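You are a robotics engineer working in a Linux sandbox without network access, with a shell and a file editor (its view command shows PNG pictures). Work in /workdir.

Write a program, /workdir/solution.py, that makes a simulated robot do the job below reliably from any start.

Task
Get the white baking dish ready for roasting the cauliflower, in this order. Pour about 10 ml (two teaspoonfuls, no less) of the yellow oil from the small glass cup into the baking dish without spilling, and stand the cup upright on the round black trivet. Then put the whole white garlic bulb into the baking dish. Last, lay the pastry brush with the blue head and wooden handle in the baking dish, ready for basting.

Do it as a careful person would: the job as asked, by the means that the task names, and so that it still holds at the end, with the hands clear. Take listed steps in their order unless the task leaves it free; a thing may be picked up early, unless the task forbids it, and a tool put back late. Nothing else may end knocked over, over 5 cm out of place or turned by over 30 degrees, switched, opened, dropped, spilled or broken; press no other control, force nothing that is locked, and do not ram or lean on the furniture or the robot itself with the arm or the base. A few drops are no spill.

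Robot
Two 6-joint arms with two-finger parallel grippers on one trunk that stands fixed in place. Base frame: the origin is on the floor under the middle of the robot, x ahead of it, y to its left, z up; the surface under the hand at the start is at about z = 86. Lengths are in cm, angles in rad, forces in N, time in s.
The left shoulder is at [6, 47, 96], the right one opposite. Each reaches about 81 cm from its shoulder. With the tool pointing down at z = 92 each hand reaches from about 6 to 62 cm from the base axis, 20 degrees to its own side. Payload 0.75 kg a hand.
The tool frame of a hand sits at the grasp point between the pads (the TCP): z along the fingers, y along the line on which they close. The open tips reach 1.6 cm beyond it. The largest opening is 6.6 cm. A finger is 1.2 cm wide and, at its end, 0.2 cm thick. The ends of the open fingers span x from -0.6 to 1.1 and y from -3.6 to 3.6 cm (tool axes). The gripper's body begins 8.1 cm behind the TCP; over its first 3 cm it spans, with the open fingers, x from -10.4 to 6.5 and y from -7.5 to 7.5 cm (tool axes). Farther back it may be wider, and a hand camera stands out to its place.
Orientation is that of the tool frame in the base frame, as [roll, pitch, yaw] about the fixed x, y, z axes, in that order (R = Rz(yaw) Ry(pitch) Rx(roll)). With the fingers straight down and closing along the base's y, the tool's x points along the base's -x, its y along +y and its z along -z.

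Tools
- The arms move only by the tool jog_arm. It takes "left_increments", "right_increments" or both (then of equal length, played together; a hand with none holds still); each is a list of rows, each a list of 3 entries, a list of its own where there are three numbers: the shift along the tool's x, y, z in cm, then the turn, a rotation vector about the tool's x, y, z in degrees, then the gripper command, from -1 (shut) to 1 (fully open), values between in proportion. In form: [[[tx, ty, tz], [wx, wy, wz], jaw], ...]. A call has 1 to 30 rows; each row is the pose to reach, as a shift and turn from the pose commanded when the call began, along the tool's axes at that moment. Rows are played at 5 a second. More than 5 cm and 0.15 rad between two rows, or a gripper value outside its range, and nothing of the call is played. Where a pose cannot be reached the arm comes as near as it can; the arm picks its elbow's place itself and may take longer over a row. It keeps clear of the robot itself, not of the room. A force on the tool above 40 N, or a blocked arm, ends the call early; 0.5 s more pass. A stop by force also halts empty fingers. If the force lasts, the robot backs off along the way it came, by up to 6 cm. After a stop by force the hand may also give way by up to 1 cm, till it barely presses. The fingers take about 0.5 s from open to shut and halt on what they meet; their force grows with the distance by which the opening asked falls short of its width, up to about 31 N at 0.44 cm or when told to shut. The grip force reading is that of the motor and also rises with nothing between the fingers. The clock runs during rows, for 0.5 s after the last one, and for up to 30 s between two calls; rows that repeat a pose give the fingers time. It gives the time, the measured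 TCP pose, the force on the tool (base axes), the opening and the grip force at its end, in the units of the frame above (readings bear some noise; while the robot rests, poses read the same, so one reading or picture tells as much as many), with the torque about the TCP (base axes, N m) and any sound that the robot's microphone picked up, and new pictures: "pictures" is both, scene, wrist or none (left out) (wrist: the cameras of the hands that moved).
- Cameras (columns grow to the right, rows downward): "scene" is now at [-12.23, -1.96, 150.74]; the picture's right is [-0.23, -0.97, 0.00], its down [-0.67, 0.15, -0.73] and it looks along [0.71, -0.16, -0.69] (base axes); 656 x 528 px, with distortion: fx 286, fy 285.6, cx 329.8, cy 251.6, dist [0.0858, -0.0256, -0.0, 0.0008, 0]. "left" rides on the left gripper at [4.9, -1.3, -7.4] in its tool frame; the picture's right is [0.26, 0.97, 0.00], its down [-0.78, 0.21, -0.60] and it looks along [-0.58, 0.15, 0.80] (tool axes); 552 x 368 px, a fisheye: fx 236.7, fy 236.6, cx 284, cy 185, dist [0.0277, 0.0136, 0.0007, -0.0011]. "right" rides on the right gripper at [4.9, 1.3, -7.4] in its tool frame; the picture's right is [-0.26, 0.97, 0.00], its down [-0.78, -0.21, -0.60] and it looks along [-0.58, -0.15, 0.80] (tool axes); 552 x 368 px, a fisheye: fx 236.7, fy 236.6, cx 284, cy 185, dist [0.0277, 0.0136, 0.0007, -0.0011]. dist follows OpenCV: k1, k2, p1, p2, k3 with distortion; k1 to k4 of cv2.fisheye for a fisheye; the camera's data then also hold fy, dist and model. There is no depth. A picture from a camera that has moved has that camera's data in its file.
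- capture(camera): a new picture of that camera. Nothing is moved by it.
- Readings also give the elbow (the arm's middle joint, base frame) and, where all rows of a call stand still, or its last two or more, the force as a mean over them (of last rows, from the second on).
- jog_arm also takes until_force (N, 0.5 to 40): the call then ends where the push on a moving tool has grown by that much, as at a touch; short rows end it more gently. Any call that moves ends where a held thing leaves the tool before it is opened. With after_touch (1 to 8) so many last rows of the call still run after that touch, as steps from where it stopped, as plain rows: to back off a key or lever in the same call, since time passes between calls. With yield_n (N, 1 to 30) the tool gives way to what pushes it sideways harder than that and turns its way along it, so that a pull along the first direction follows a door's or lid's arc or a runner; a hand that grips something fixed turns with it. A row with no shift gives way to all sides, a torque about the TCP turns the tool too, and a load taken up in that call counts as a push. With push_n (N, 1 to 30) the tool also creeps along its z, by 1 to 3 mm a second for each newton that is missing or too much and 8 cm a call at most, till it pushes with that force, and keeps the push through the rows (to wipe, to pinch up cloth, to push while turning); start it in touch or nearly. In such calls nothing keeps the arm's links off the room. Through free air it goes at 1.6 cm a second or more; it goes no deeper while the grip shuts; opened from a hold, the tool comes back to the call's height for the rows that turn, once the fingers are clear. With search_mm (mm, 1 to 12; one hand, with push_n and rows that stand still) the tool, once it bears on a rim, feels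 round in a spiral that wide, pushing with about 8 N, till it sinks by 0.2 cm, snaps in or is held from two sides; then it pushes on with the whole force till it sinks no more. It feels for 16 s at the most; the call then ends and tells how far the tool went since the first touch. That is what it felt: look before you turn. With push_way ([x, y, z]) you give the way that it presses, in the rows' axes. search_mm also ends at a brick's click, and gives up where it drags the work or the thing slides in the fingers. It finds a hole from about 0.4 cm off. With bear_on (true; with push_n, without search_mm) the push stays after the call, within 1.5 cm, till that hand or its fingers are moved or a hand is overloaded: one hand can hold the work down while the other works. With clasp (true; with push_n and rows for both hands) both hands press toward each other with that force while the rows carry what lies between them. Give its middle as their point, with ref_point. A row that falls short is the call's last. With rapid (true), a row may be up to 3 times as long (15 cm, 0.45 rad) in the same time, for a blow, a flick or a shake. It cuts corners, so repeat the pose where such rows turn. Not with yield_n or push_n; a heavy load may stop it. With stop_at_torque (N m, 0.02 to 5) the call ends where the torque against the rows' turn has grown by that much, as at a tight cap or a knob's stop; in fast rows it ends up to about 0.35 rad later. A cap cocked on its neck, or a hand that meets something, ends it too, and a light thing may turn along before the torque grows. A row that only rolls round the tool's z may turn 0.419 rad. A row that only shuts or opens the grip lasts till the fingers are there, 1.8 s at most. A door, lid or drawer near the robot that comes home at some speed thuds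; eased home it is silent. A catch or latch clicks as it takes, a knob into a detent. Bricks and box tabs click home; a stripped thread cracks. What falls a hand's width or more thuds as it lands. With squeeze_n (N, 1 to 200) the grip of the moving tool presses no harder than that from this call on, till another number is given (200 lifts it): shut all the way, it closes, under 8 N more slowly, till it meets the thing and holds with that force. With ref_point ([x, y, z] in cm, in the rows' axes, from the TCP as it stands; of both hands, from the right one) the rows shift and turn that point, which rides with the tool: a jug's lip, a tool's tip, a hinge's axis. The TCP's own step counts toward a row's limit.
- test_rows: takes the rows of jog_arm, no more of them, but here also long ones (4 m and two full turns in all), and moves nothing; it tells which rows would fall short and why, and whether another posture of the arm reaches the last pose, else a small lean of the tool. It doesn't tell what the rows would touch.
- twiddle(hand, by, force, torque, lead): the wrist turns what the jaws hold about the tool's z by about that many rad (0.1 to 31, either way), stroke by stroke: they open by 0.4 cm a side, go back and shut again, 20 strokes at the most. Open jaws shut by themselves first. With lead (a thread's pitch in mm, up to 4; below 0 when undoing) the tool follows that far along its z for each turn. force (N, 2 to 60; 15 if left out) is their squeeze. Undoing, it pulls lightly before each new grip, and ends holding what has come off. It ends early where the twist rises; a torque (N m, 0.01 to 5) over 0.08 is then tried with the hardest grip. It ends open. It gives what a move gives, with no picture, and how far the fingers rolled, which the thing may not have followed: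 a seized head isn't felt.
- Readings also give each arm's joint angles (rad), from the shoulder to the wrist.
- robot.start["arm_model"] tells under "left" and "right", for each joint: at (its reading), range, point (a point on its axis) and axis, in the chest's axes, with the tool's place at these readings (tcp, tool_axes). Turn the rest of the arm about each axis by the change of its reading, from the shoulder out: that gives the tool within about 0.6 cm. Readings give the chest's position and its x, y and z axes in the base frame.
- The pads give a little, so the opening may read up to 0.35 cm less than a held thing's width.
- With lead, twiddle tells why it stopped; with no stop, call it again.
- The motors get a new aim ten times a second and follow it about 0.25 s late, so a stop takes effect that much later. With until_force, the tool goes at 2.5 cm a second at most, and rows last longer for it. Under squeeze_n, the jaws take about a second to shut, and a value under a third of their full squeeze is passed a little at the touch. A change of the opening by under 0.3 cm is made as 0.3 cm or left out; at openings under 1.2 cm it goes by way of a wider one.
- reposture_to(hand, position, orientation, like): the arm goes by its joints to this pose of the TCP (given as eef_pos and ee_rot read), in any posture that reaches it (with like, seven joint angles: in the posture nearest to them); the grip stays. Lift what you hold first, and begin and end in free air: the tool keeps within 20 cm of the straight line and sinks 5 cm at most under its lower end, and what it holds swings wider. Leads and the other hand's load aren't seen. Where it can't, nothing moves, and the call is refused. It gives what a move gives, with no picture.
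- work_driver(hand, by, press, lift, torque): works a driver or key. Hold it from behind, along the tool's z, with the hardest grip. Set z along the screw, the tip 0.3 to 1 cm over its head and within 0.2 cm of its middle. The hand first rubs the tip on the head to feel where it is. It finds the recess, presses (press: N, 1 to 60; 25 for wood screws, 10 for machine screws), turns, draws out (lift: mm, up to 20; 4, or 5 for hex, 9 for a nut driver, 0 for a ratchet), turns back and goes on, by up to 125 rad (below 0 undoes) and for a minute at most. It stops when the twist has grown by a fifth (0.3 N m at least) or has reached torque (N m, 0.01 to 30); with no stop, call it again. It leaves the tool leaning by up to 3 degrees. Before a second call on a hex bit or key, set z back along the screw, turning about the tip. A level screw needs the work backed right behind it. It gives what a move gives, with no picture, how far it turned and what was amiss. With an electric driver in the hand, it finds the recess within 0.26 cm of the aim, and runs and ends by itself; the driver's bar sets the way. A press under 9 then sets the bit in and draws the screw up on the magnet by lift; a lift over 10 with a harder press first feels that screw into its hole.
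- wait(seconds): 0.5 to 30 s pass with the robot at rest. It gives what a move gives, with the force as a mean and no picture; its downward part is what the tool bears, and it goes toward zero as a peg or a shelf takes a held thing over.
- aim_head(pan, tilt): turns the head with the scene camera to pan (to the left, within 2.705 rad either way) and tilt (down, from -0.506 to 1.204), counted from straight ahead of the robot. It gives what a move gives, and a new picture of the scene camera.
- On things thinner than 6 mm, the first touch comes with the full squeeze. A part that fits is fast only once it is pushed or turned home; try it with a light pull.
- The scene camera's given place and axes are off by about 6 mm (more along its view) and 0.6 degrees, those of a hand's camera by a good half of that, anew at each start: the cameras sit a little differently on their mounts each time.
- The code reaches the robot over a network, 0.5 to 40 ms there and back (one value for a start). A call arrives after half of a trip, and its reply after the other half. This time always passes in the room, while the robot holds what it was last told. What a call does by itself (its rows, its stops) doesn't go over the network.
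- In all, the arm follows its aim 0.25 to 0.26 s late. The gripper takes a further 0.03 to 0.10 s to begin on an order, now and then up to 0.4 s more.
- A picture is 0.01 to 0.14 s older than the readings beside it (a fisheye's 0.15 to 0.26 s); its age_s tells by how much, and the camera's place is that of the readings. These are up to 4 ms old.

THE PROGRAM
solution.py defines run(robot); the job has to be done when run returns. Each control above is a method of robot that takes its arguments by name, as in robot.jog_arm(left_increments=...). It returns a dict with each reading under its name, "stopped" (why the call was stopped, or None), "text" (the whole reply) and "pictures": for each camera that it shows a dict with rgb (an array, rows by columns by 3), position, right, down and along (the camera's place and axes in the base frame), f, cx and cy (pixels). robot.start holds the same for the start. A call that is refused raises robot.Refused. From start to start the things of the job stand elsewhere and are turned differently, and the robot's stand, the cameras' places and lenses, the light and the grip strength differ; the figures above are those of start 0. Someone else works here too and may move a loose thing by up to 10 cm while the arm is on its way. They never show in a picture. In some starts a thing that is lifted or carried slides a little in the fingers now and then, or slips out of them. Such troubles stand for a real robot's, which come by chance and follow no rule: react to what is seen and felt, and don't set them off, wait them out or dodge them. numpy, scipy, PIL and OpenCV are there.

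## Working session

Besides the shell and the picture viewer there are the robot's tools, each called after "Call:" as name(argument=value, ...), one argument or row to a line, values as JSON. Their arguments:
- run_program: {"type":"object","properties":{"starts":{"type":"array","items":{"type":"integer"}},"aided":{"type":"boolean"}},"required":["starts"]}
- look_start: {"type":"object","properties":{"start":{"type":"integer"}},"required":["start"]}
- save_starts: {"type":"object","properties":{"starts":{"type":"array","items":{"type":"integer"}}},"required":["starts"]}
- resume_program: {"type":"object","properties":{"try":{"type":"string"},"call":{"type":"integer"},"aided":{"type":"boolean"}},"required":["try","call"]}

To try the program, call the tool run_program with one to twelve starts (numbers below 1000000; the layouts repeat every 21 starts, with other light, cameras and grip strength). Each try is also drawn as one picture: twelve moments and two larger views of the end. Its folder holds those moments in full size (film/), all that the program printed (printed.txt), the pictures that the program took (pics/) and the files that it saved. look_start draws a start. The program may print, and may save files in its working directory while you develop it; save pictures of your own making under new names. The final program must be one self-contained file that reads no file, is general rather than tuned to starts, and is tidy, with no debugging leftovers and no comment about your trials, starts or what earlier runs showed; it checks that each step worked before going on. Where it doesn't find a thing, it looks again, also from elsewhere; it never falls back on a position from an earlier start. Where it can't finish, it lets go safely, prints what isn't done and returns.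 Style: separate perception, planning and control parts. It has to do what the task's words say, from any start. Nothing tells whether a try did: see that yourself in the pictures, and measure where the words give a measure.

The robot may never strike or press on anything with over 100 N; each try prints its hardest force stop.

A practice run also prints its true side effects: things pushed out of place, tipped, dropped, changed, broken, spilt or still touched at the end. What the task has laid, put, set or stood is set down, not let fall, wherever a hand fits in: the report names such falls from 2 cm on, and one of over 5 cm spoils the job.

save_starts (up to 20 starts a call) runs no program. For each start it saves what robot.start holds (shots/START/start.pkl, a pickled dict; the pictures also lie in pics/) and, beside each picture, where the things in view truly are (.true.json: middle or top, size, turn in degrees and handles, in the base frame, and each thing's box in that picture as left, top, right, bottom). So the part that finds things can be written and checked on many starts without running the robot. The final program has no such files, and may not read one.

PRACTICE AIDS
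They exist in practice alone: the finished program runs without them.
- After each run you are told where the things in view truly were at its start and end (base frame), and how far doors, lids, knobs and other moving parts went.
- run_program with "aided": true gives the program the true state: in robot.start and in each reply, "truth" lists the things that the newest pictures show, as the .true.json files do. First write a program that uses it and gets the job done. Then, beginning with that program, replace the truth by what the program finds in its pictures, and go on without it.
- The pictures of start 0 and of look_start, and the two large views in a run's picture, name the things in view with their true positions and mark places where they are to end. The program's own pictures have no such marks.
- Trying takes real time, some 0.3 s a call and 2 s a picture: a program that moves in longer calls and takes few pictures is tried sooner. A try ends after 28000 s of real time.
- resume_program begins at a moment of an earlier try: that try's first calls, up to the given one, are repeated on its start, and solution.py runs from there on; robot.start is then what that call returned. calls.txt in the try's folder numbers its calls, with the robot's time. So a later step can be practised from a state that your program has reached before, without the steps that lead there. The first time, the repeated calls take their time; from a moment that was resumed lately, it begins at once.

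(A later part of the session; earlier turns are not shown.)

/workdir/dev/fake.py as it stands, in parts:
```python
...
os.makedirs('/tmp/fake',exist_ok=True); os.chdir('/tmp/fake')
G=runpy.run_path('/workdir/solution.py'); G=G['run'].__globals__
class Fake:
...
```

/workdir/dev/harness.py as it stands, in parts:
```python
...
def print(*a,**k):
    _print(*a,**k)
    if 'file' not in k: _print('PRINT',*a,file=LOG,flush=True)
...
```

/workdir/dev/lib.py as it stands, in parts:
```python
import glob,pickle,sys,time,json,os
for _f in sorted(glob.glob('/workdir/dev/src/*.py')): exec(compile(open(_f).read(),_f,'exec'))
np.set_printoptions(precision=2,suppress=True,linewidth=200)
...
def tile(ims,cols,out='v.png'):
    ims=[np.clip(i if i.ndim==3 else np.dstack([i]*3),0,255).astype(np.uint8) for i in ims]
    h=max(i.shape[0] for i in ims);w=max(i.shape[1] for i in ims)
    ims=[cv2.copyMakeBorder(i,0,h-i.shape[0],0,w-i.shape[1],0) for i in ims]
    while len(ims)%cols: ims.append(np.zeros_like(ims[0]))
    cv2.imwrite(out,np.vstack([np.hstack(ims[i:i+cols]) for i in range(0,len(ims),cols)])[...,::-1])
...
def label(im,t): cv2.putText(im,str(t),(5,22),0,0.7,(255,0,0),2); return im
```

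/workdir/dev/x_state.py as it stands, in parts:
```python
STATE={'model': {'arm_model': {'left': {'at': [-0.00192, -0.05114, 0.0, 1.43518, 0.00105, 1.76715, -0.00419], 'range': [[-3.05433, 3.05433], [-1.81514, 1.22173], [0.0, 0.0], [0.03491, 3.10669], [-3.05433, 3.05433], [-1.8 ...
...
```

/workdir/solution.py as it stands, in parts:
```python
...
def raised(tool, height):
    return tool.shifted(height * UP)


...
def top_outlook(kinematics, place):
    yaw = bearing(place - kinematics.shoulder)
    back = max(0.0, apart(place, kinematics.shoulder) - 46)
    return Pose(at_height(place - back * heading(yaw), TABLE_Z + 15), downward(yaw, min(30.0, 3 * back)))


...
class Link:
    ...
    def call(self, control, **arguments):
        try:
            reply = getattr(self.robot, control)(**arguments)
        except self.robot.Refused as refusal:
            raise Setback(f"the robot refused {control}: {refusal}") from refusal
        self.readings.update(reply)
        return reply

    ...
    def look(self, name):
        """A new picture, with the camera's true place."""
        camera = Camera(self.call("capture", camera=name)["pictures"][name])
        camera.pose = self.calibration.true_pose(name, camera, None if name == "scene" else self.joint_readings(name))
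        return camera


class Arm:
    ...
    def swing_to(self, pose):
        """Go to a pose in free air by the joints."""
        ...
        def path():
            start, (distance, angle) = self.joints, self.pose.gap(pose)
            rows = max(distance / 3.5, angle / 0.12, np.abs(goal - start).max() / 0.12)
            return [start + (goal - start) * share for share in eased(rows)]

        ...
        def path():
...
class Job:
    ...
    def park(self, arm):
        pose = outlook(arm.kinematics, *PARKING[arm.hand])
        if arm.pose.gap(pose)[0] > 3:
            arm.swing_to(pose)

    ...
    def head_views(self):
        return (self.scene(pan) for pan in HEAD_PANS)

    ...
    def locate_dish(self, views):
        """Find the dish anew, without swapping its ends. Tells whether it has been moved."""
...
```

View /workdir/dev/v.png

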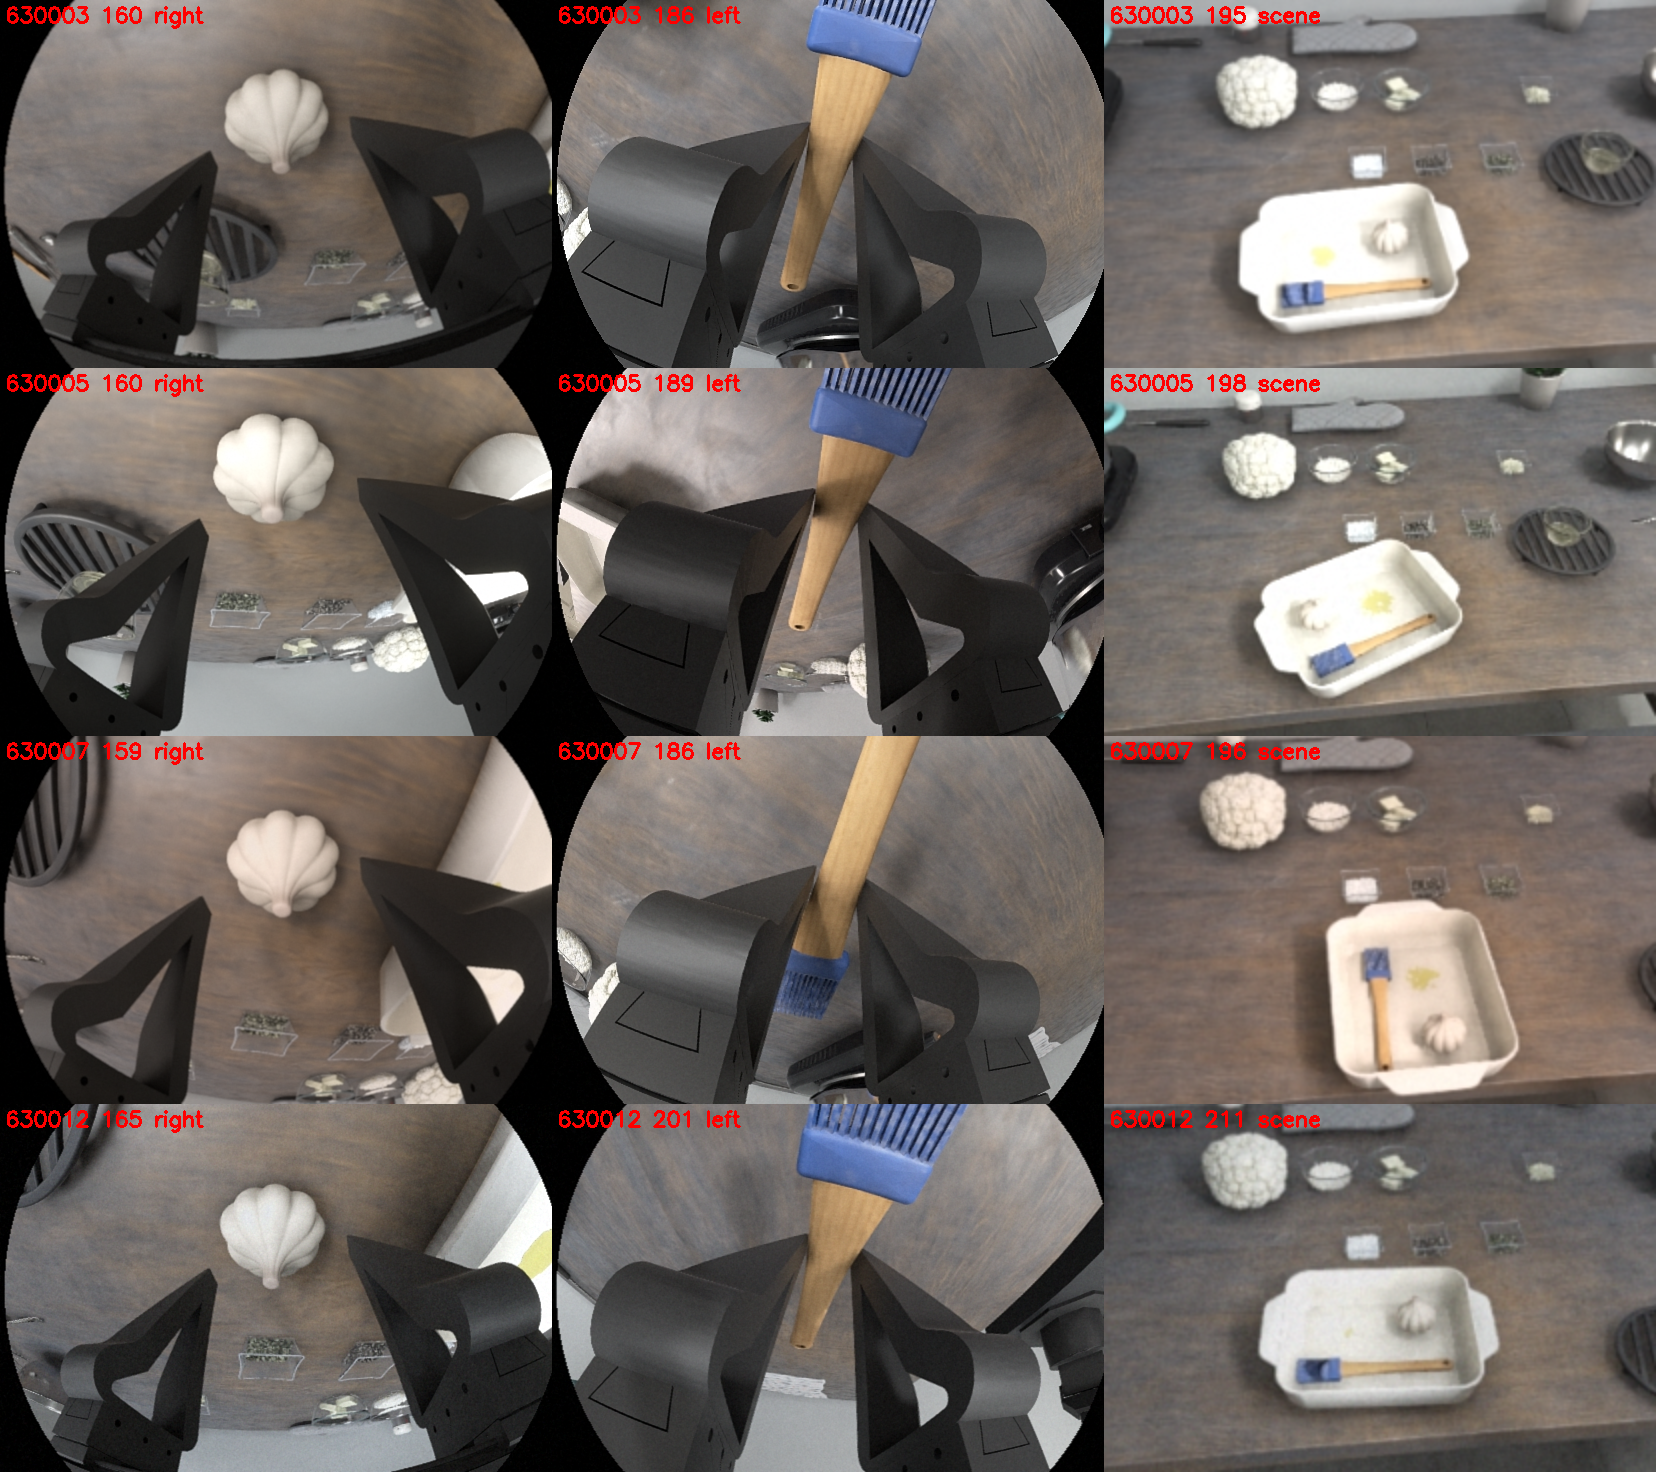

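```bash
cd /workdir/dev; python - <<'E'
from lib import *
ims=[]
for r in ['060_start630012','060_start630003','060_start630007']:
    d=f'/workdir/runs/{r}/pics/'
    nums=[(int(f[:3]),f[4:-4]) for f in sorted(os.listdir(d)) if f.endswith('png')]
    S=[n for n,c in nums if c=='scene' and n>130]
    S=S[-18:]
    S=[S[0]]*(18-len(S))+S
    for n in S:
        im=cv2.imread(d+f'{n:03d}_scene.png')[...,::-1].copy()
        im=cv2.resize(im[220:340,220:400],None,fx=1.5,fy=1.5)
        ims.append(label(im,f'{r[-2:]} {n}'))
tile(ims,6)
E
tail -75 ../runs/060_start630012/calls.txt | cut -c1-130
```

```text
121 164.8 s capture
122 168.2 s jog_arm
123 170.3 s jog_arm
124 172.6 s jog_arm
125 176.5 s jog_arm
126 176.5 s capture
127 176.6 s capture
128 182.5 s jog_arm
129 182.5 s capture
130 184.3 s jog_arm
131 184.3 s capture
132 186.8 s jog_arm
133 186.8 s capture
134 188.8 s jog_arm
135 191.1 s jog_arm
136 193.6 s jog_arm
137 195.9 s jog_arm
138 198.6 s jog_arm
139 198.7 s capture
140 201.7 s jog_arm
141 201.7 s capture
142 204.7 s jog_arm
143 204.7 s capture
144 204.9 s capture
145 208.4 s jog_arm
146 208.4 s capture
147 210.6 s jog_arm
148 210.6 s capture
149 212.6 s jog_arm
150 213.9 s jog_arm
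151 213.9 s capture
152 216.5 s jog_arm
153 219.1 s jog_arm
154 221.8 s jog_arm
155 225.1 s jog_arm
156 225.1 s capture
157 227.9 s jog_arm
158 227.9 s capture
159 230.5 s jog_arm
160 232.0 s jog_arm
161 234.9 s jog_arm
162 239.2 s jog_arm
163 239.2 s capture
164 239.6 s capture
165 239.6 s capture
166 239.9 s capture
167 245.7 s jog_arm
168 247.6 s jog_arm
169 247.6 s capture
170 249.9 s jog_arm
171 249.9 s capture
172 253.0 s jog_arm
173 257.5 s jog_arm
174 257.5 s capture
175 257.8 s capture
176 263.7 s jog_arm
177 265.6 s jog_arm
178 265.6 s capture
179 268.0 s jog_arm
180 268.0 s capture
181 270.5 s jog_arm
182 272.8 s jog_arm
183 275.5 s jog_arm
184 275.6 s capture
185 282.4 s jog_arm
186 283.5 s jog_arm
187 283.5 s capture
188 286.3 s jog_arm
189 286.3 s capture
190 288.6 s jog_arm
191 290.5 s jog_arm
192 293.4 s jog_arm
193 297.9 s jog_arm
194 297.9 s capture
195 298.3 s capture
```

View /workdir/dev/v.png

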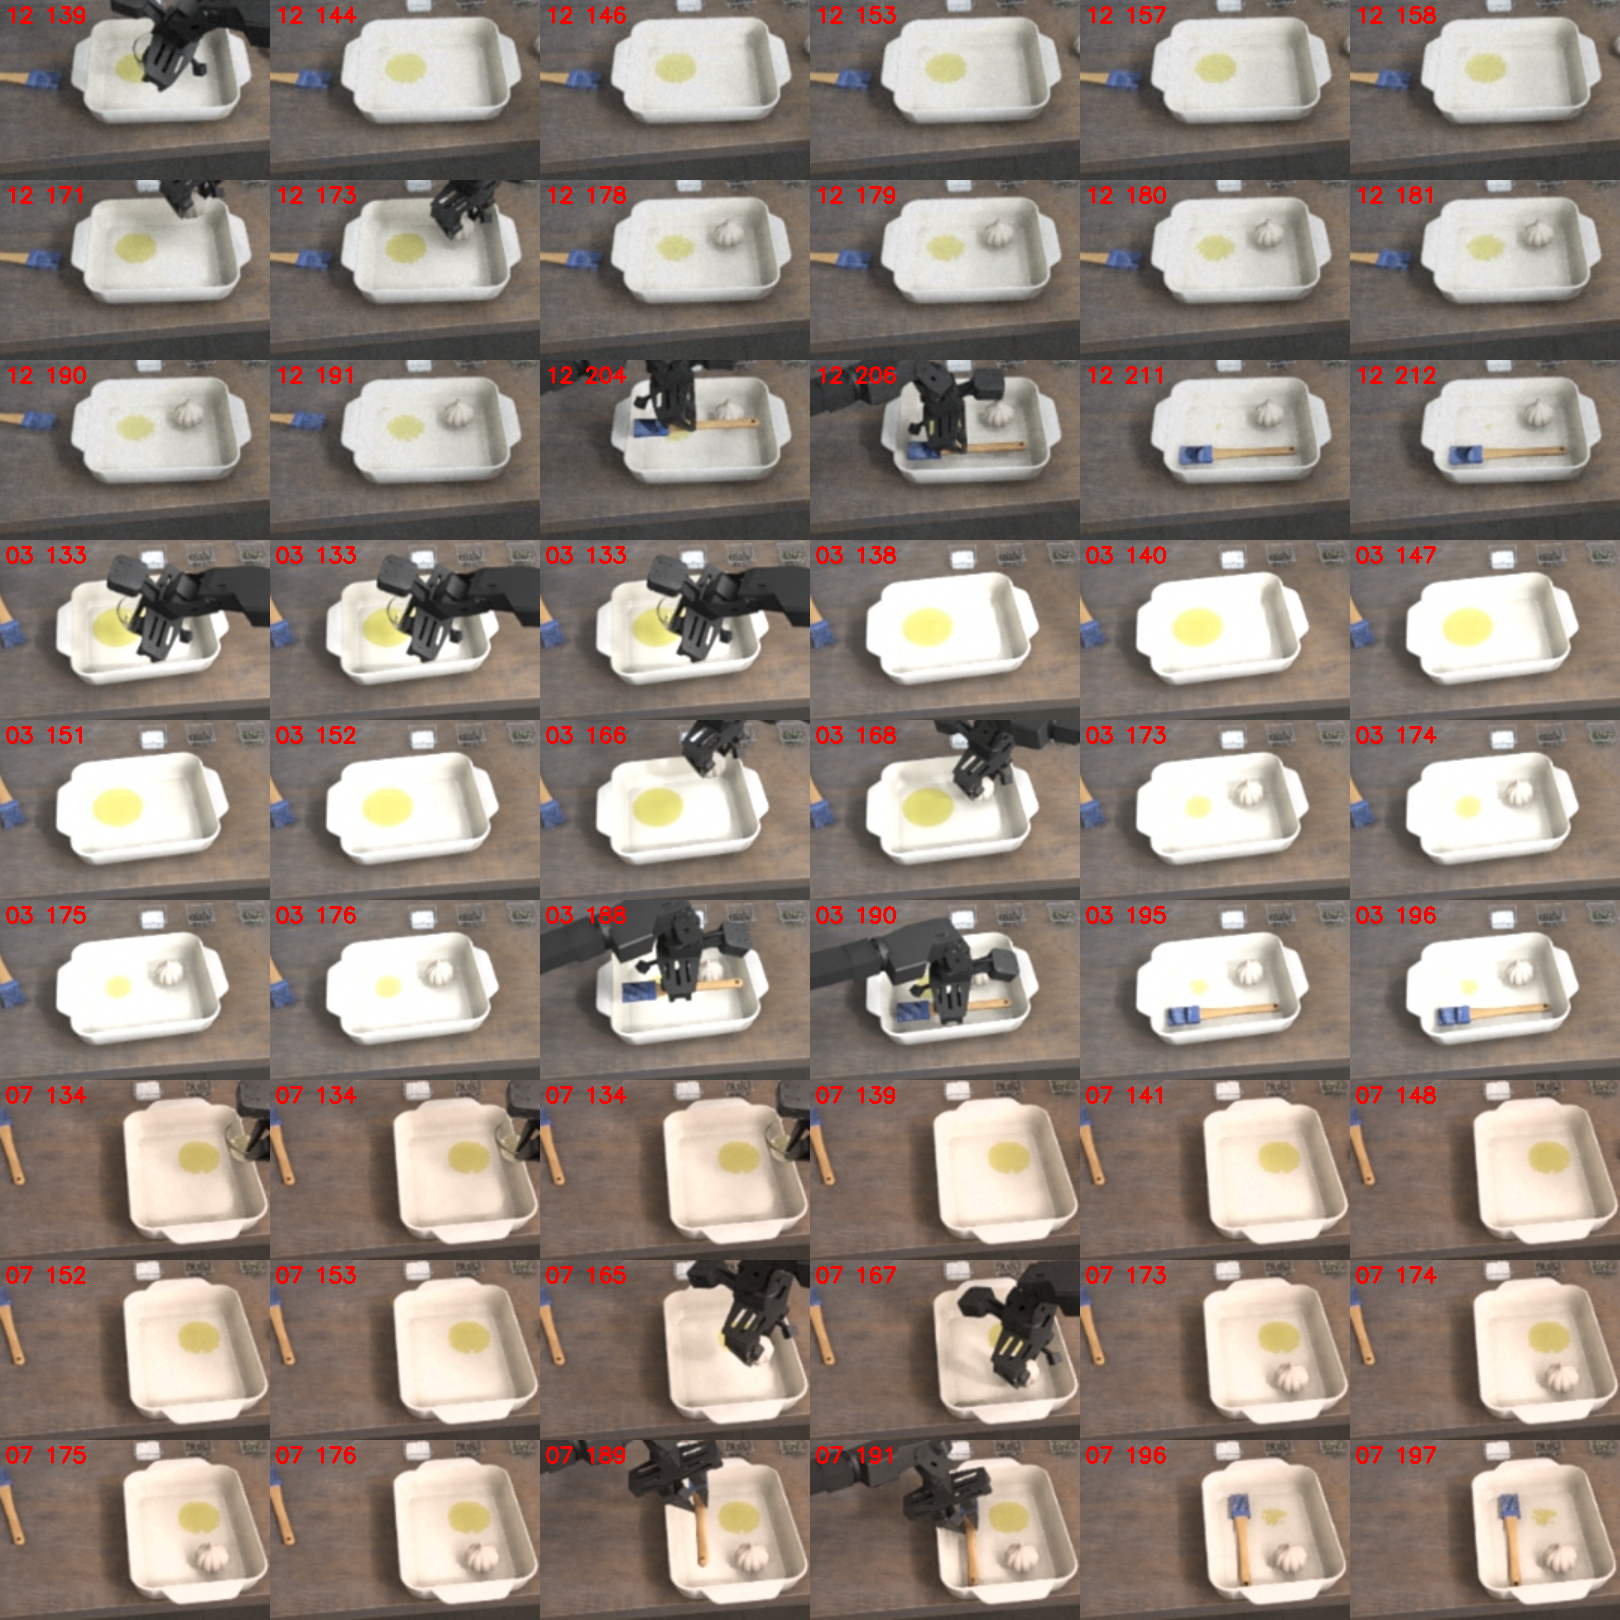

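```bash
cd /workdir/dev; cat x_state.py | head -40; cat harness.py | head -70; grep -n "def outlook" -A12 src/d_planning.py; grep -n "def top_outlook" -A8 src/d_planning.py; grep -n "class Link" -A60 src/e_control.py
```

```text
STATE={'model': {'arm_model': {'left': {'at': [-0.00192, -0.05114, 0.0, 1.43518, 0.00105, 1.76715, -0.00419], 'range': [[-3.05433, 3.05433], [-1.81514, 1.22173], [0.0, 0.0], [0.03491, 3.10669], [-3.05433, 3.05433], [-1.8326, 2.19911], [-3.05433, 3.05433]], 'point': [[6.0, 47.0, -4.81], [6.0, 47.0, 0.0], [6.0, 47.0, 0.0], [10.41, 47.01, 30.27], [30.07, 47.05, 33.98], [39.89, 47.06, 35.84], [39.79, 47.05, 25.36]], 'axis': [[0.0, 0.0, -1.0], [-0.0019, 1.0, 0.0], [0.0, 0.0, 0.0], [-0.0019, 1.0, 0.0], [-0.9826, -0.0019, -0.1857], [-0.0017, 1.0, -0.001], [0.0095, 0.0011, 1.0]], 'slides': [False, False, False, False, False, False, False], 'tcp': [39.71, 47.04, 15.86], 'tool_axes': [[-1.0, 0.0016, 0.0087], [0.0016, 1.0, -0.0011], [-0.0087, -0.0011, -1.0]]}, 'right': {'at': [0.85678, -0.02234, 0.0, 1.38911, -0.00052, 1.78477, 0.85399], 'range': [[-3.05433, 3.05433], [-1.81514, 1.22173], [0.0, 0.0], [0.03491, 3.10669], [-3.05433, 3.05433], [-1.8326, 2.19911], [-3.05433, 3.05433]], 'point': [[6.0, -47.0, -4.8], [6.0, -47.0, 0.0], [6.0, -47.0, 0.0], [9.46, -43.01, 30.13], [22.29, -28.21, 34.18], [28.7, -20.81, 36.21], [28.63, -20.89, 25.73]], 'axis': [[0.0, 0.0, 1.0], [-0.7557, 0.6549, 0.0], [0.0, 0.0, 0.0], [-0.7557, 0.6549, 0.0], [0.6413, 0.74, 0.2027], [-0.7556, 0.655, -0.0005], [-0.0061, -0.0079, -1.0]], 'slides': [False, False, False, False, False, False, False], 'tcp': [28.58, -20.97, 16.23], 'tool_axes': [[-1.0, -0.0018, 0.0053], [-0.0019, 1.0, -0.0078], [-0.0053, -0.0079, -1.0]]}}, 'chest position': [0.02, -0.0, 96.0]}, 'cal': [0.008328120025886456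, 0.003755314620432786, -0.0036945700160803657, -0.005714383064230868, 0.00784890343087031, -0.011363435687769399, 0.10164281878650105, -0.056002741752313324, -0.3514586454263101, -0.0018826031154429443, 0.002071006460409566, 0.00470400904223608, -0.024824067136741877, 0.002890432203428686, -0.005058180080925207, 0.04439252832142474, 0.051685509067539194, -0.02186227068317052, -0.08455111391957178, 0.26889207685051825, 0.03781399255648581, -0.00519319775598665, -0.00027756106167048866, 0.004571966041667052, 0.8392341911229528, 0.36072384460441664, -0.8092680724371049, 0.004277860234845259, 0.002811879487481535, -0.010064127136688533], 'readings': {'stopped': None, 'text': 'taken', 'time_s': 85.8, 'left_eef_pos': [33.69, 49.42, 112.47], 'left_ee_rot': [-3.131, 0.014, -3.056], 'left_contact_force': [2.8, -0.4, 0.6], 'left_torque': [0.0, 0.02, 0.03], 'left_gripper_width': 6.6, 'left_grip_force': 0.1, 'left_joint angles': [-0.096, -0.257, 0.0, 1.63, 0.012, 1.756, -0.009], 'left_elbow': [4.09, 46.82, 126.5], 'right_eef_pos': [34.33, -4.39, 97.15], 'right_ee_rot': [-2.983, 0.443, -1.894], 'right_contact_force': [10.0, 15.2, 0.1], 'right_torque': [-0.25, 0.23, 0.01], 'right_gripper_width': 0.4, 'right_grip_force': 28.5, 'right_joint angles': [1.004, 0.258, 0.0, 1.599, -0.07, 0.82, -0.175], 'right_elbow': [13.19, -35.69, 123.51], 'chest position': [0.02, -0.0, 96.0], 'chest axes': [[1.0, 0.0, 0.0], [0.0, 1.0, 0.0], [0.0, 0.0, 1.0]], 'head pan, tilt': [-0.099, 0.801], 'arm_model': {'left': {'at': [-0.00192, -0.05114, 0.0, 1.43518, 0.00105, 1.76715, -0.00419], 'range': [[-3.05433, 3.05433], [-1.81514, 1.22173], [0.0, 0.0], [0.03491, 3.10669], [-3.05433, 3.05433], [-1.8326, 2.19911], [-3.05433, 3.05433]], 'point': [[6.0, 47.0, -4.81], [6.0, 47.0, 0.0], [6.0, 47.0, 0.0], [10.41, 47.01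, 30.27], [30.07, 47.05, 33.98], [39.89, 47.06, 35.84], [39.79, 47.05, 25.36]], 'axis': [[0.0, 0.0, -1.0], [-0.0019, 1.0, 0.0], [0.0, 0.0, 0.0], [-0.0019, 1.0, 0.0], [-0.9826, -0.0019, -0.1857], [-0.0017, 1.0, -0.001], [0.0095, 0.0011, 1.0]], 'slides': [False, False, False, False, False, False, False], 'tcp': [39.71, 47.04, 15.86], 'tool_axes': [[-1.0, 0.0016, 0.0087], [0.0016, 1.0, -0.0011], [-0.0087, -0.0011, -1.0]]}, 'right': {'at': [0.85678, -0.02234, 0.0, 1.38911, -0.00052, 1.78477, 0.85399], 'range': [[-3.05433, 3.05433], [-1.81514, 1.22173], [0.0, 0.0], [0.03491, 3.10669], [-3.05433, 3.05433], [-1.8326, 2.19911], [-3.05433, 3.05433]], 'point': [[6.0, -47.0, -4.8], [6.0, -47.0, 0.0], [6.0, -47.0, 0.0], [9.46, -43.01, 30.13], [22.29, -28.21, 34.18], [28.7, -20.81, 36.21], [28.63, -20.89, 25.73]], 'axis': [[0.0, 0.0, 1.0], [-0.7557, 0.6549, 0.0], [0.0, 0.0, 0.0], [-0.7557, 0.6549, 0.0], [0.6413, 0.74, 0.2027], [-0.7556, 0.655, -0.0005], [-0.0061, -0.0079, -1.0]], 'slides': [False, False, False, False, False, False, False], 'tcp': [28.58, -20.97, 16.23], 'tool_axes': [[-1.0, -0.0018, 0.0053], [-0.0019, 1.0, -0.0078], [-0.0053, -0.0079, -1.0]]}}, 'left_mean force': [2.31, 0.0, 0.54], 'right_mean force': [10.51, 15.34, 0.08], "right joints allow a turn about the tool's z of": [3.142, -2.793], "left joints allow a turn about the tool's z of": [2.967, -2.967], 'taken': ''}, 'lag': {'right': [-0.002705046465009575, 0.030423186506137956, -0.0035327325695528877, -0.007611648460446742, 0.004011770762112232, -0.00023916948436769614], 'left': [0.004046118876196908, 0.011798389580889523, -0.004369425390284398, 0.0028534268385591866, -0.0009891888237982815, 0.0028837073281859724]}, 'jaw': {'right': -1.0, 'left': -0.1}, 'finds': {'find_dish': [[36.525000000000006, -3.98125, 86.0],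 [[0.9998476951563913, 0.01745240643728351, 0.0], [-0.01745240643728351, 0.9998476951563913, 0.0], [0.0, 0.0, 1.0]]], 'find_trivet': [32.75, -43.5, 87.8], 'find_cup': [66.33999999999999, -19.685, 90.2375], 'find_held_cup': [[37.44555505728141, -5.482592872541508, 97.57061974961715], [[0.357231023524255, -0.9334223552459867, 0.03329718544929604], [0.9337207898825396, 0.35778741617155957, 0.012395619000515192], [-0.023483661829881892, 0.026662174635811678, 0.9993686237173696]]]}}
def restore(robot):
    robot.start={**STATE['readings'],**robot.start,**STATE['model']}
    job=Job(robot); job.link.calibration.values=np.array(STATE['cal']); job.pan=HEAD_PANS[0]
    for a in (job.right,job.left):
        a.command=job.link.joint_readings(a.hand)-STATE['lag'][a.hand]; a.jaw=STATE['jaw'][a.hand]
    F={k:(Pose(np.array(v[0]),np.array(v[1])) if isinstance(v,list) and len(v)==2 else np.array(v)) for k,v in STATE['finds'].items()}
    job.dish=F.get('find_dish'); job.trivet=F.get('find_trivet'); job.corner=near_corner(job.dish,job.right.kinematics.shoulder)
    if 'find_held_cup' in F and job.right.jaw==SHUT: job.right.hold=Hold(job.right.pose.inverse()@F['find_held_cup'],job.right.pose,0.08)
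    return job

# ---- development harness (not part of the final program)
import pickle, time, sys
LOG=open('log.txt','w')
np.set_printoptions(precision=2,suppress=True,linewidth=220)
def say(*a): print(*a,file=LOG,flush=True)
TRUTH={}
class Recorder:
    def __init__(s,robot):
        s._r=robot; s.start=robot.start; s.Refused=robot.Refused; s.f=open('rec.pkl','wb'); s.n=0; s.tag=''; s.last=robot.start
        s.put('start',{},robot.start)
    def put(s,name,kw,rep):
        f=sys._getframe(2); st=[]
        while f: st.append(f.f_code.co_name); f=f.f_back
        tag='cal' if 'calibrate' in st else s.tag or '/'.join(x for x in st[::-1] if x in vars(Job) and x not in ('persist','scene'))
        TRUTH.update({t['name']:t for t in rep.get('truth',[])})
        pickle.dump((s.n,name,tag,{k:v for k,v in kw.items() if 'increments' not in k},rep),s.f); s.f.flush()
    def __getattr__(s,name):
        def f(**kw):
            rep=getattr(s._r,name)(**kw); s.n+=1; s.last=rep; s.put(name,kw,rep)
            if rep.get('stopped'): say('STOPPED',s.n,rep['stopped'])
            if 'sound' in rep.get('text','').lower() or 'thud' in rep.get('text','').lower(): say('SOUND',s.n,[l for l in rep['text'].split('\n') if 'sound' in l.lower() or 'thud' in l.lower()])
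            return rep
        return f
def truth(rep,name):
    for t in rep.get('truth',[]):
        if t['name']==name: return t
MOVES=open('moves.pkl','wb')
_follow=Arm.follow
def follow(s,path,*a,**kw):
    b=s.joints; r=_follow(s,path,*a,**kw); g=s.kinematics.forward(path[-1]); p=s.pose; L=s.link.readings; h=s.hand
    say(f"#{s.link.robot.n} t{L['time_s']} {h[0]}",g.position.round(1),'err',(p.position-g.position).round(1),np.degrees(rotation_vector(p.axes@g.axes.T)).round(),'q',s.joints[2:].round(1),'w',s.opening,r or '')
    pickle.dump((h,b,s.joints,path[-1],s.link.joint_readings(h)-s.command,s.sense,s.jaw),MOVES); MOVES.flush()
    return r
Arm.follow=follow
def show(v):
    if isinstance(v,Pose): return f"{v.position} yaw {bearing(v.axes[:,0]):.0f} tilt {math.degrees(math.acos(np.clip(v.axes[2,2],-1,1))):.1f}"
    if isinstance(v,(tuple,list)): return '('+', '.join(show(x) for x in v[:3])+')'
    return f'{v:.2f}' if isinstance(v,float) else str(v)
FINDS=open('finds.pkl','wb'); QUAL=[]
_climb=climb
def climb(*a,**k):
    r=_climb(*a,**k); QUAL.append(r[1]); return r
def logged(name,thing):
    if name not in globals(): return
    f=globals()[name]
    def g(*a,**k):
        QUAL.clear(); t0=time.time(); r=f(*a,**k); t=TRUTH.get(thing)
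        cams=a[0] if isinstance(a[0],list) else [a[0]]
        say('   ',name,'w' if cams[0].fisheye else 's',show(r),f'q{max(QUAL,default=0):.2f} {time.time()-t0:.1f}s','| true',t and (t['centre'],t.get('yaw'),t.get('tilt')),'cup '+show(a[2]) if name=='measure_puddle' else '')
        pickle.dump((name,REC.n,[c.pose.position for c in cams],[c.pose.axes for c in cams],[(x.position,x.axes) if isinstance(x,Pose) else x for x in a[1:]],(r.position,r.axes) if isinstance(r,Pose) else r),FINDS); FINDS.flush()
        return r
    globals()[name]=g
for _n,_t in dict(find_dish='baking dish',find_trivet='trivet',find_cup='glass oil cup',find_held_cup='glass oil cup',measure_puddle='glass oil cup',find_garlic='garlic bulb',find_brush='pastry brush',find_garlic_in_dish='garlic bulb',find_brush_in_dish='pastry brush',dish_misfit='baking dish').items(): logged(_n,_t)
_take=Arm.take
def take(s,*a):
    try: _take(s,*a)
    finally: say('    take',s.opening,s.link.readings[s.hand+'_grip_force'])
Arm.take=take
_fit=Calibration.fit
def fit(s,v):
    t=time.time(); r=_fit(s,v); say('cal',r,round(time.time()-t),np.degrees(s.values[:6]),np.degrees(s.values[12:18])); np.save('cal.npy',s.values); return r
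Calibration.fit=fit
_print=print
def print(*a,**k):
    _print(*a,**k)
    if 'file' not in k: _print('PRINT',*a,file=LOG,flush=True)
_run=run
def run(robot):
    global REC
123:def outlook(kinematics, reach, inward, z, lean=0.0, spin=0.0, roll=0.0):
124-    """A pose over the table, counted from the shoulder and mirrored for the left arm."""
125-    side = -np.sign(kinematics.shoulder[1])
126-    return Pose(at_height(kinematics.shoulder + reach * heading(side * inward), z),
127-                downward(side * inward, lean, side * roll) @ turn("z", side * spin))
128-
129-
130-def cup_outlook(kinematics, place):
131-    yaw = bearing(place - kinematics.shoulder)
132-    return Pose(at_height(place - 11 * heading(yaw), TABLE_Z + 13), downward(yaw, 35))
133-
134-
135-def top_outlook(kinematics, place):
135:def top_outlook(kinematics, place):
136-    yaw = bearing(place - kinematics.shoulder)
137-    back = max(0.0, apart(place, kinematics.shoulder) - 46)
138-    return Pose(at_height(place - back * heading(yaw), TABLE_Z + 15), downward(yaw, min(30.0, 3 * back)))
139-
140-
141-def spot_in(dish, corner, spot):
142-    """A spot on the dish's floor, mirrored by the corner's signs."""
143-    return at_height(dish.place([*np.multiply(corner, spot), 0]), DISH_FLOOR_Z)
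25:class Link:
26-    """The robot with its latest readings and its calibration."""
27-
28-    def __init__(self, robot):
29-        self.robot, self.readings = robot, dict(robot.start)
30-        self.kinematics = {hand: Kinematics(robot.start, hand) for hand in ("right", "left")}
31-        self.calibration = Calibration(self.kinematics)
32-
33-    def call(self, control, **arguments):
34-        try:
35-            reply = getattr(self.robot, control)(**arguments)
36-        except self.robot.Refused as refusal:
37-            raise Setback(f"the robot refused {control}: {refusal}") from refusal
38-        self.readings.update(reply)
39-        return reply
40-
41-    def joint_readings(self, hand):
42-        return np.array(self.readings[hand + "_joint angles"], float)[JOINTS]
43-
44-    def look(self, name):
45-        """A new picture, with the camera's true place."""
46-        camera = Camera(self.call("capture", camera=name)["pictures"][name])
47-        camera.pose = self.calibration.true_pose(name, camera, None if name == "scene" else self.joint_readings(name))
48-        return camera
49-
50-
51-class Arm:
52-    """Moves one tool to true poses, allowing for the joints' offsets, sag and friction."""
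53-
54-    def __init__(self, link, hand):
55-        self.link, self.hand, self.kinematics = link, hand, link.kinematics[hand]
56-        self.command = link.joint_readings(hand)
57-        self.sense = np.zeros(6)
58-        self.learned_lag = np.zeros((3, 6))
59-        self.jaw = OPEN
60-        self.hold = None
61-
62-    @property
63-    def joints(self):
64-        return self.link.joint_readings(self.hand) + self.link.calibration.joint_offsets(self.hand)
65-
66-    @property
67-    def pose(self):
68-        return self.kinematics.forward(self.joints)
69-
70-    @property
71-    def opening(self):
72-        return self.link.readings[self.hand + "_gripper_width"]
73-
74-    def _usual_lag(self, joints, sense):
75-        """Where each joint comes to rest, relative to its command, after turning in the given sense."""
76-        tool, points, axes = self.kinematics.chain(joints)
77-        outward = np.cross(axes[1], UP)
78-        masses = np.array([points[1] + points[2], points[2] + points[4], points[4] + tool.position]) / 2
79-        load = np.array([0.8, 0.8, 0.9]) @ ((masses - points[1]) @ outward)
80-        sag = np.array([0, 0.019 * load - 0.2, -0.1, 0, 0.2, 0])
81-        friction = np.array([0.2, 0.45 + 0.01 * abs(load), 0.3, 0.3, 0.3, 0.3])
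82-        return np.radians(sag - sense * friction)
83-
84-    def _commands(self, path):
85-        here, commands = self.joints, []
```

```bash
cd /workdir/dev; cat > x_close.py <<'E'

def run(robot):
    robot.start={**robot.start}
    print(list(robot.start))
    rep=robot.wait(seconds=0.5)
    import pickle
    st=pickle.loads(MODEL)
    robot.start={**rep,**{'arm_model':st}}
    job=Job(robot)
    job.locate_dish(job.head_views())
    arm=job.right
    k=0
    for dz in (8,2,-3):
        for lean in (0,):
            arm.swing_to(raised(top_outlook(arm.kinematics,job.dish.position+np.array([0,2,0])),dz))
            c=job.link.look('right'); cv2.imwrite(f'close{k}.png',np.clip(c.rgb,0,255).astype(np.uint8)[...,::-1]); k+=1
    job.park(arm)
    for pan,tilt in ((-0.1,0.8),(0.0,1.1),(-0.4,0.6),(0.3,0.5)):
        job.link.call('aim_head',pan=pan,tilt=tilt)
E
python - <<'E'
import pickle,glob,re
s=open('x_state.py').read().split('\n')[0]
exec(s)
open('x_model.py','w').write('\nimport pickle\nMODEL='+repr(pickle.dumps(STATE['model']['arm_model']))+'\n')
src=''.join(open(f).read() for f in sorted(glob.glob('src/*.py')))
open('/workdir/solution.py','w').write(src+open('x_model.py').read()+open('x_close.py').read())
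E
grep -n "start\[" src/*.py; tail -1 ../runs/060_start630003/calls.txt
```

```text
src/a_geometry.py:155:        model, chest = start["arm_model"][hand], np.array(start["chest position"])
178 274.2 s capture
```

Call:
resume_program(
  try="060_start630012",
  call=195,
)

```text
start 630012: the program ran to its end; ended at 317 s after 14 calls; force stops 0; side effects: none; picture: runs/061_start630012/film.png
truly, at the start (base frame, cm): glass oil cup middle [73.1, -34.8, 88.2], turned -82.0 degrees; baking dish middle [42.5, -4.7, 88.7], turned 87.0 degrees; trivet middle [36.8, -45.4, 86.9], turned 167.0 degrees; garlic bulb middle [47.5, -28.1, 88.6], turned 145.0 degrees; pastry brush middle [45.6, 24.0, 86.6], turned -102.0 degrees; hot plate dial middle [64.4, 50.5, 89.2], turned to -0.0 degrees (shut 0.0, open -240.0); seasoning dish middle [63.2, -26.8, 87.2], turned -91.0 degrees; steel pot middle [78.5, 53.5, 99.9], turned -90.0 degrees; pepper dish middle [63.8, -14.8, 87.2], turned -90.0 degrees; hot plate middle [78.4, 53.5, 89.7], turned -90.0 degrees
truly, at the end (base frame, cm): glass oil cup middle [37.3, -45.4, 90.0], turned -108.0 degrees; baking dish middle [42.5, -4.7, 88.7], turned 87.0 degrees; trivet middle [36.8, -45.4, 86.9], turned 167.0 degrees; garlic bulb middle [46.3, -10.3, 89.2], turned 163.0 degrees; pastry brush middle [38.5, -3.7, 87.2], turned 88.0 degrees; hot plate dial middle [64.4, 50.5, 89.2], turned to -0.0 degrees (shut 0.0, open -240.0); teaspoon middle [62.5, -63.0, 86.7], turned -86.0 degrees
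truly, parts that move: hot plate dial turns from 0 (shut) to -240 (open) degrees: -0 at the start, -0 to -0 on the way, -0 at the end
['stopped', 'text', 'time_s', 'left_eef_pos', 'left_ee_rot', 'left_contact_force', 'left_torque', 'left_gripper_width', 'left_grip_force', 'left_joint angles', 'left_elbow', 'right_eef_pos', 'right_ee_rot', 'right_contact_force', 'right_torque', 'right_gripper_width', 'right_grip_force', 'right_joint angles', 'right_elbow', 'chest position', 'chest axes', 'head pan, tilt', 'taken', 'pictures', 'arm_model']
```

```bash
cd /workdir/dev; cp final_060.py ../solution.py; python - <<'E'
from lib import *
d='/workdir/runs/061_start630012/'
fs=sorted(glob.glob(d+'pics/*.png')); print([os.path.basename(f) for f in fs])
ims=[label(cv2.imread(f)[...,::-1].copy(),os.path.basename(f)) for f in fs[-9:]]
tile(ims,3)
E
```

```text
['228_scene.png', '230_scene.png', '231_scene.png', '233_right.png', '235_right.png', '237_right.png', '239_scene.png', '240_scene.png', '241_scene.png', '242_scene.png']
```

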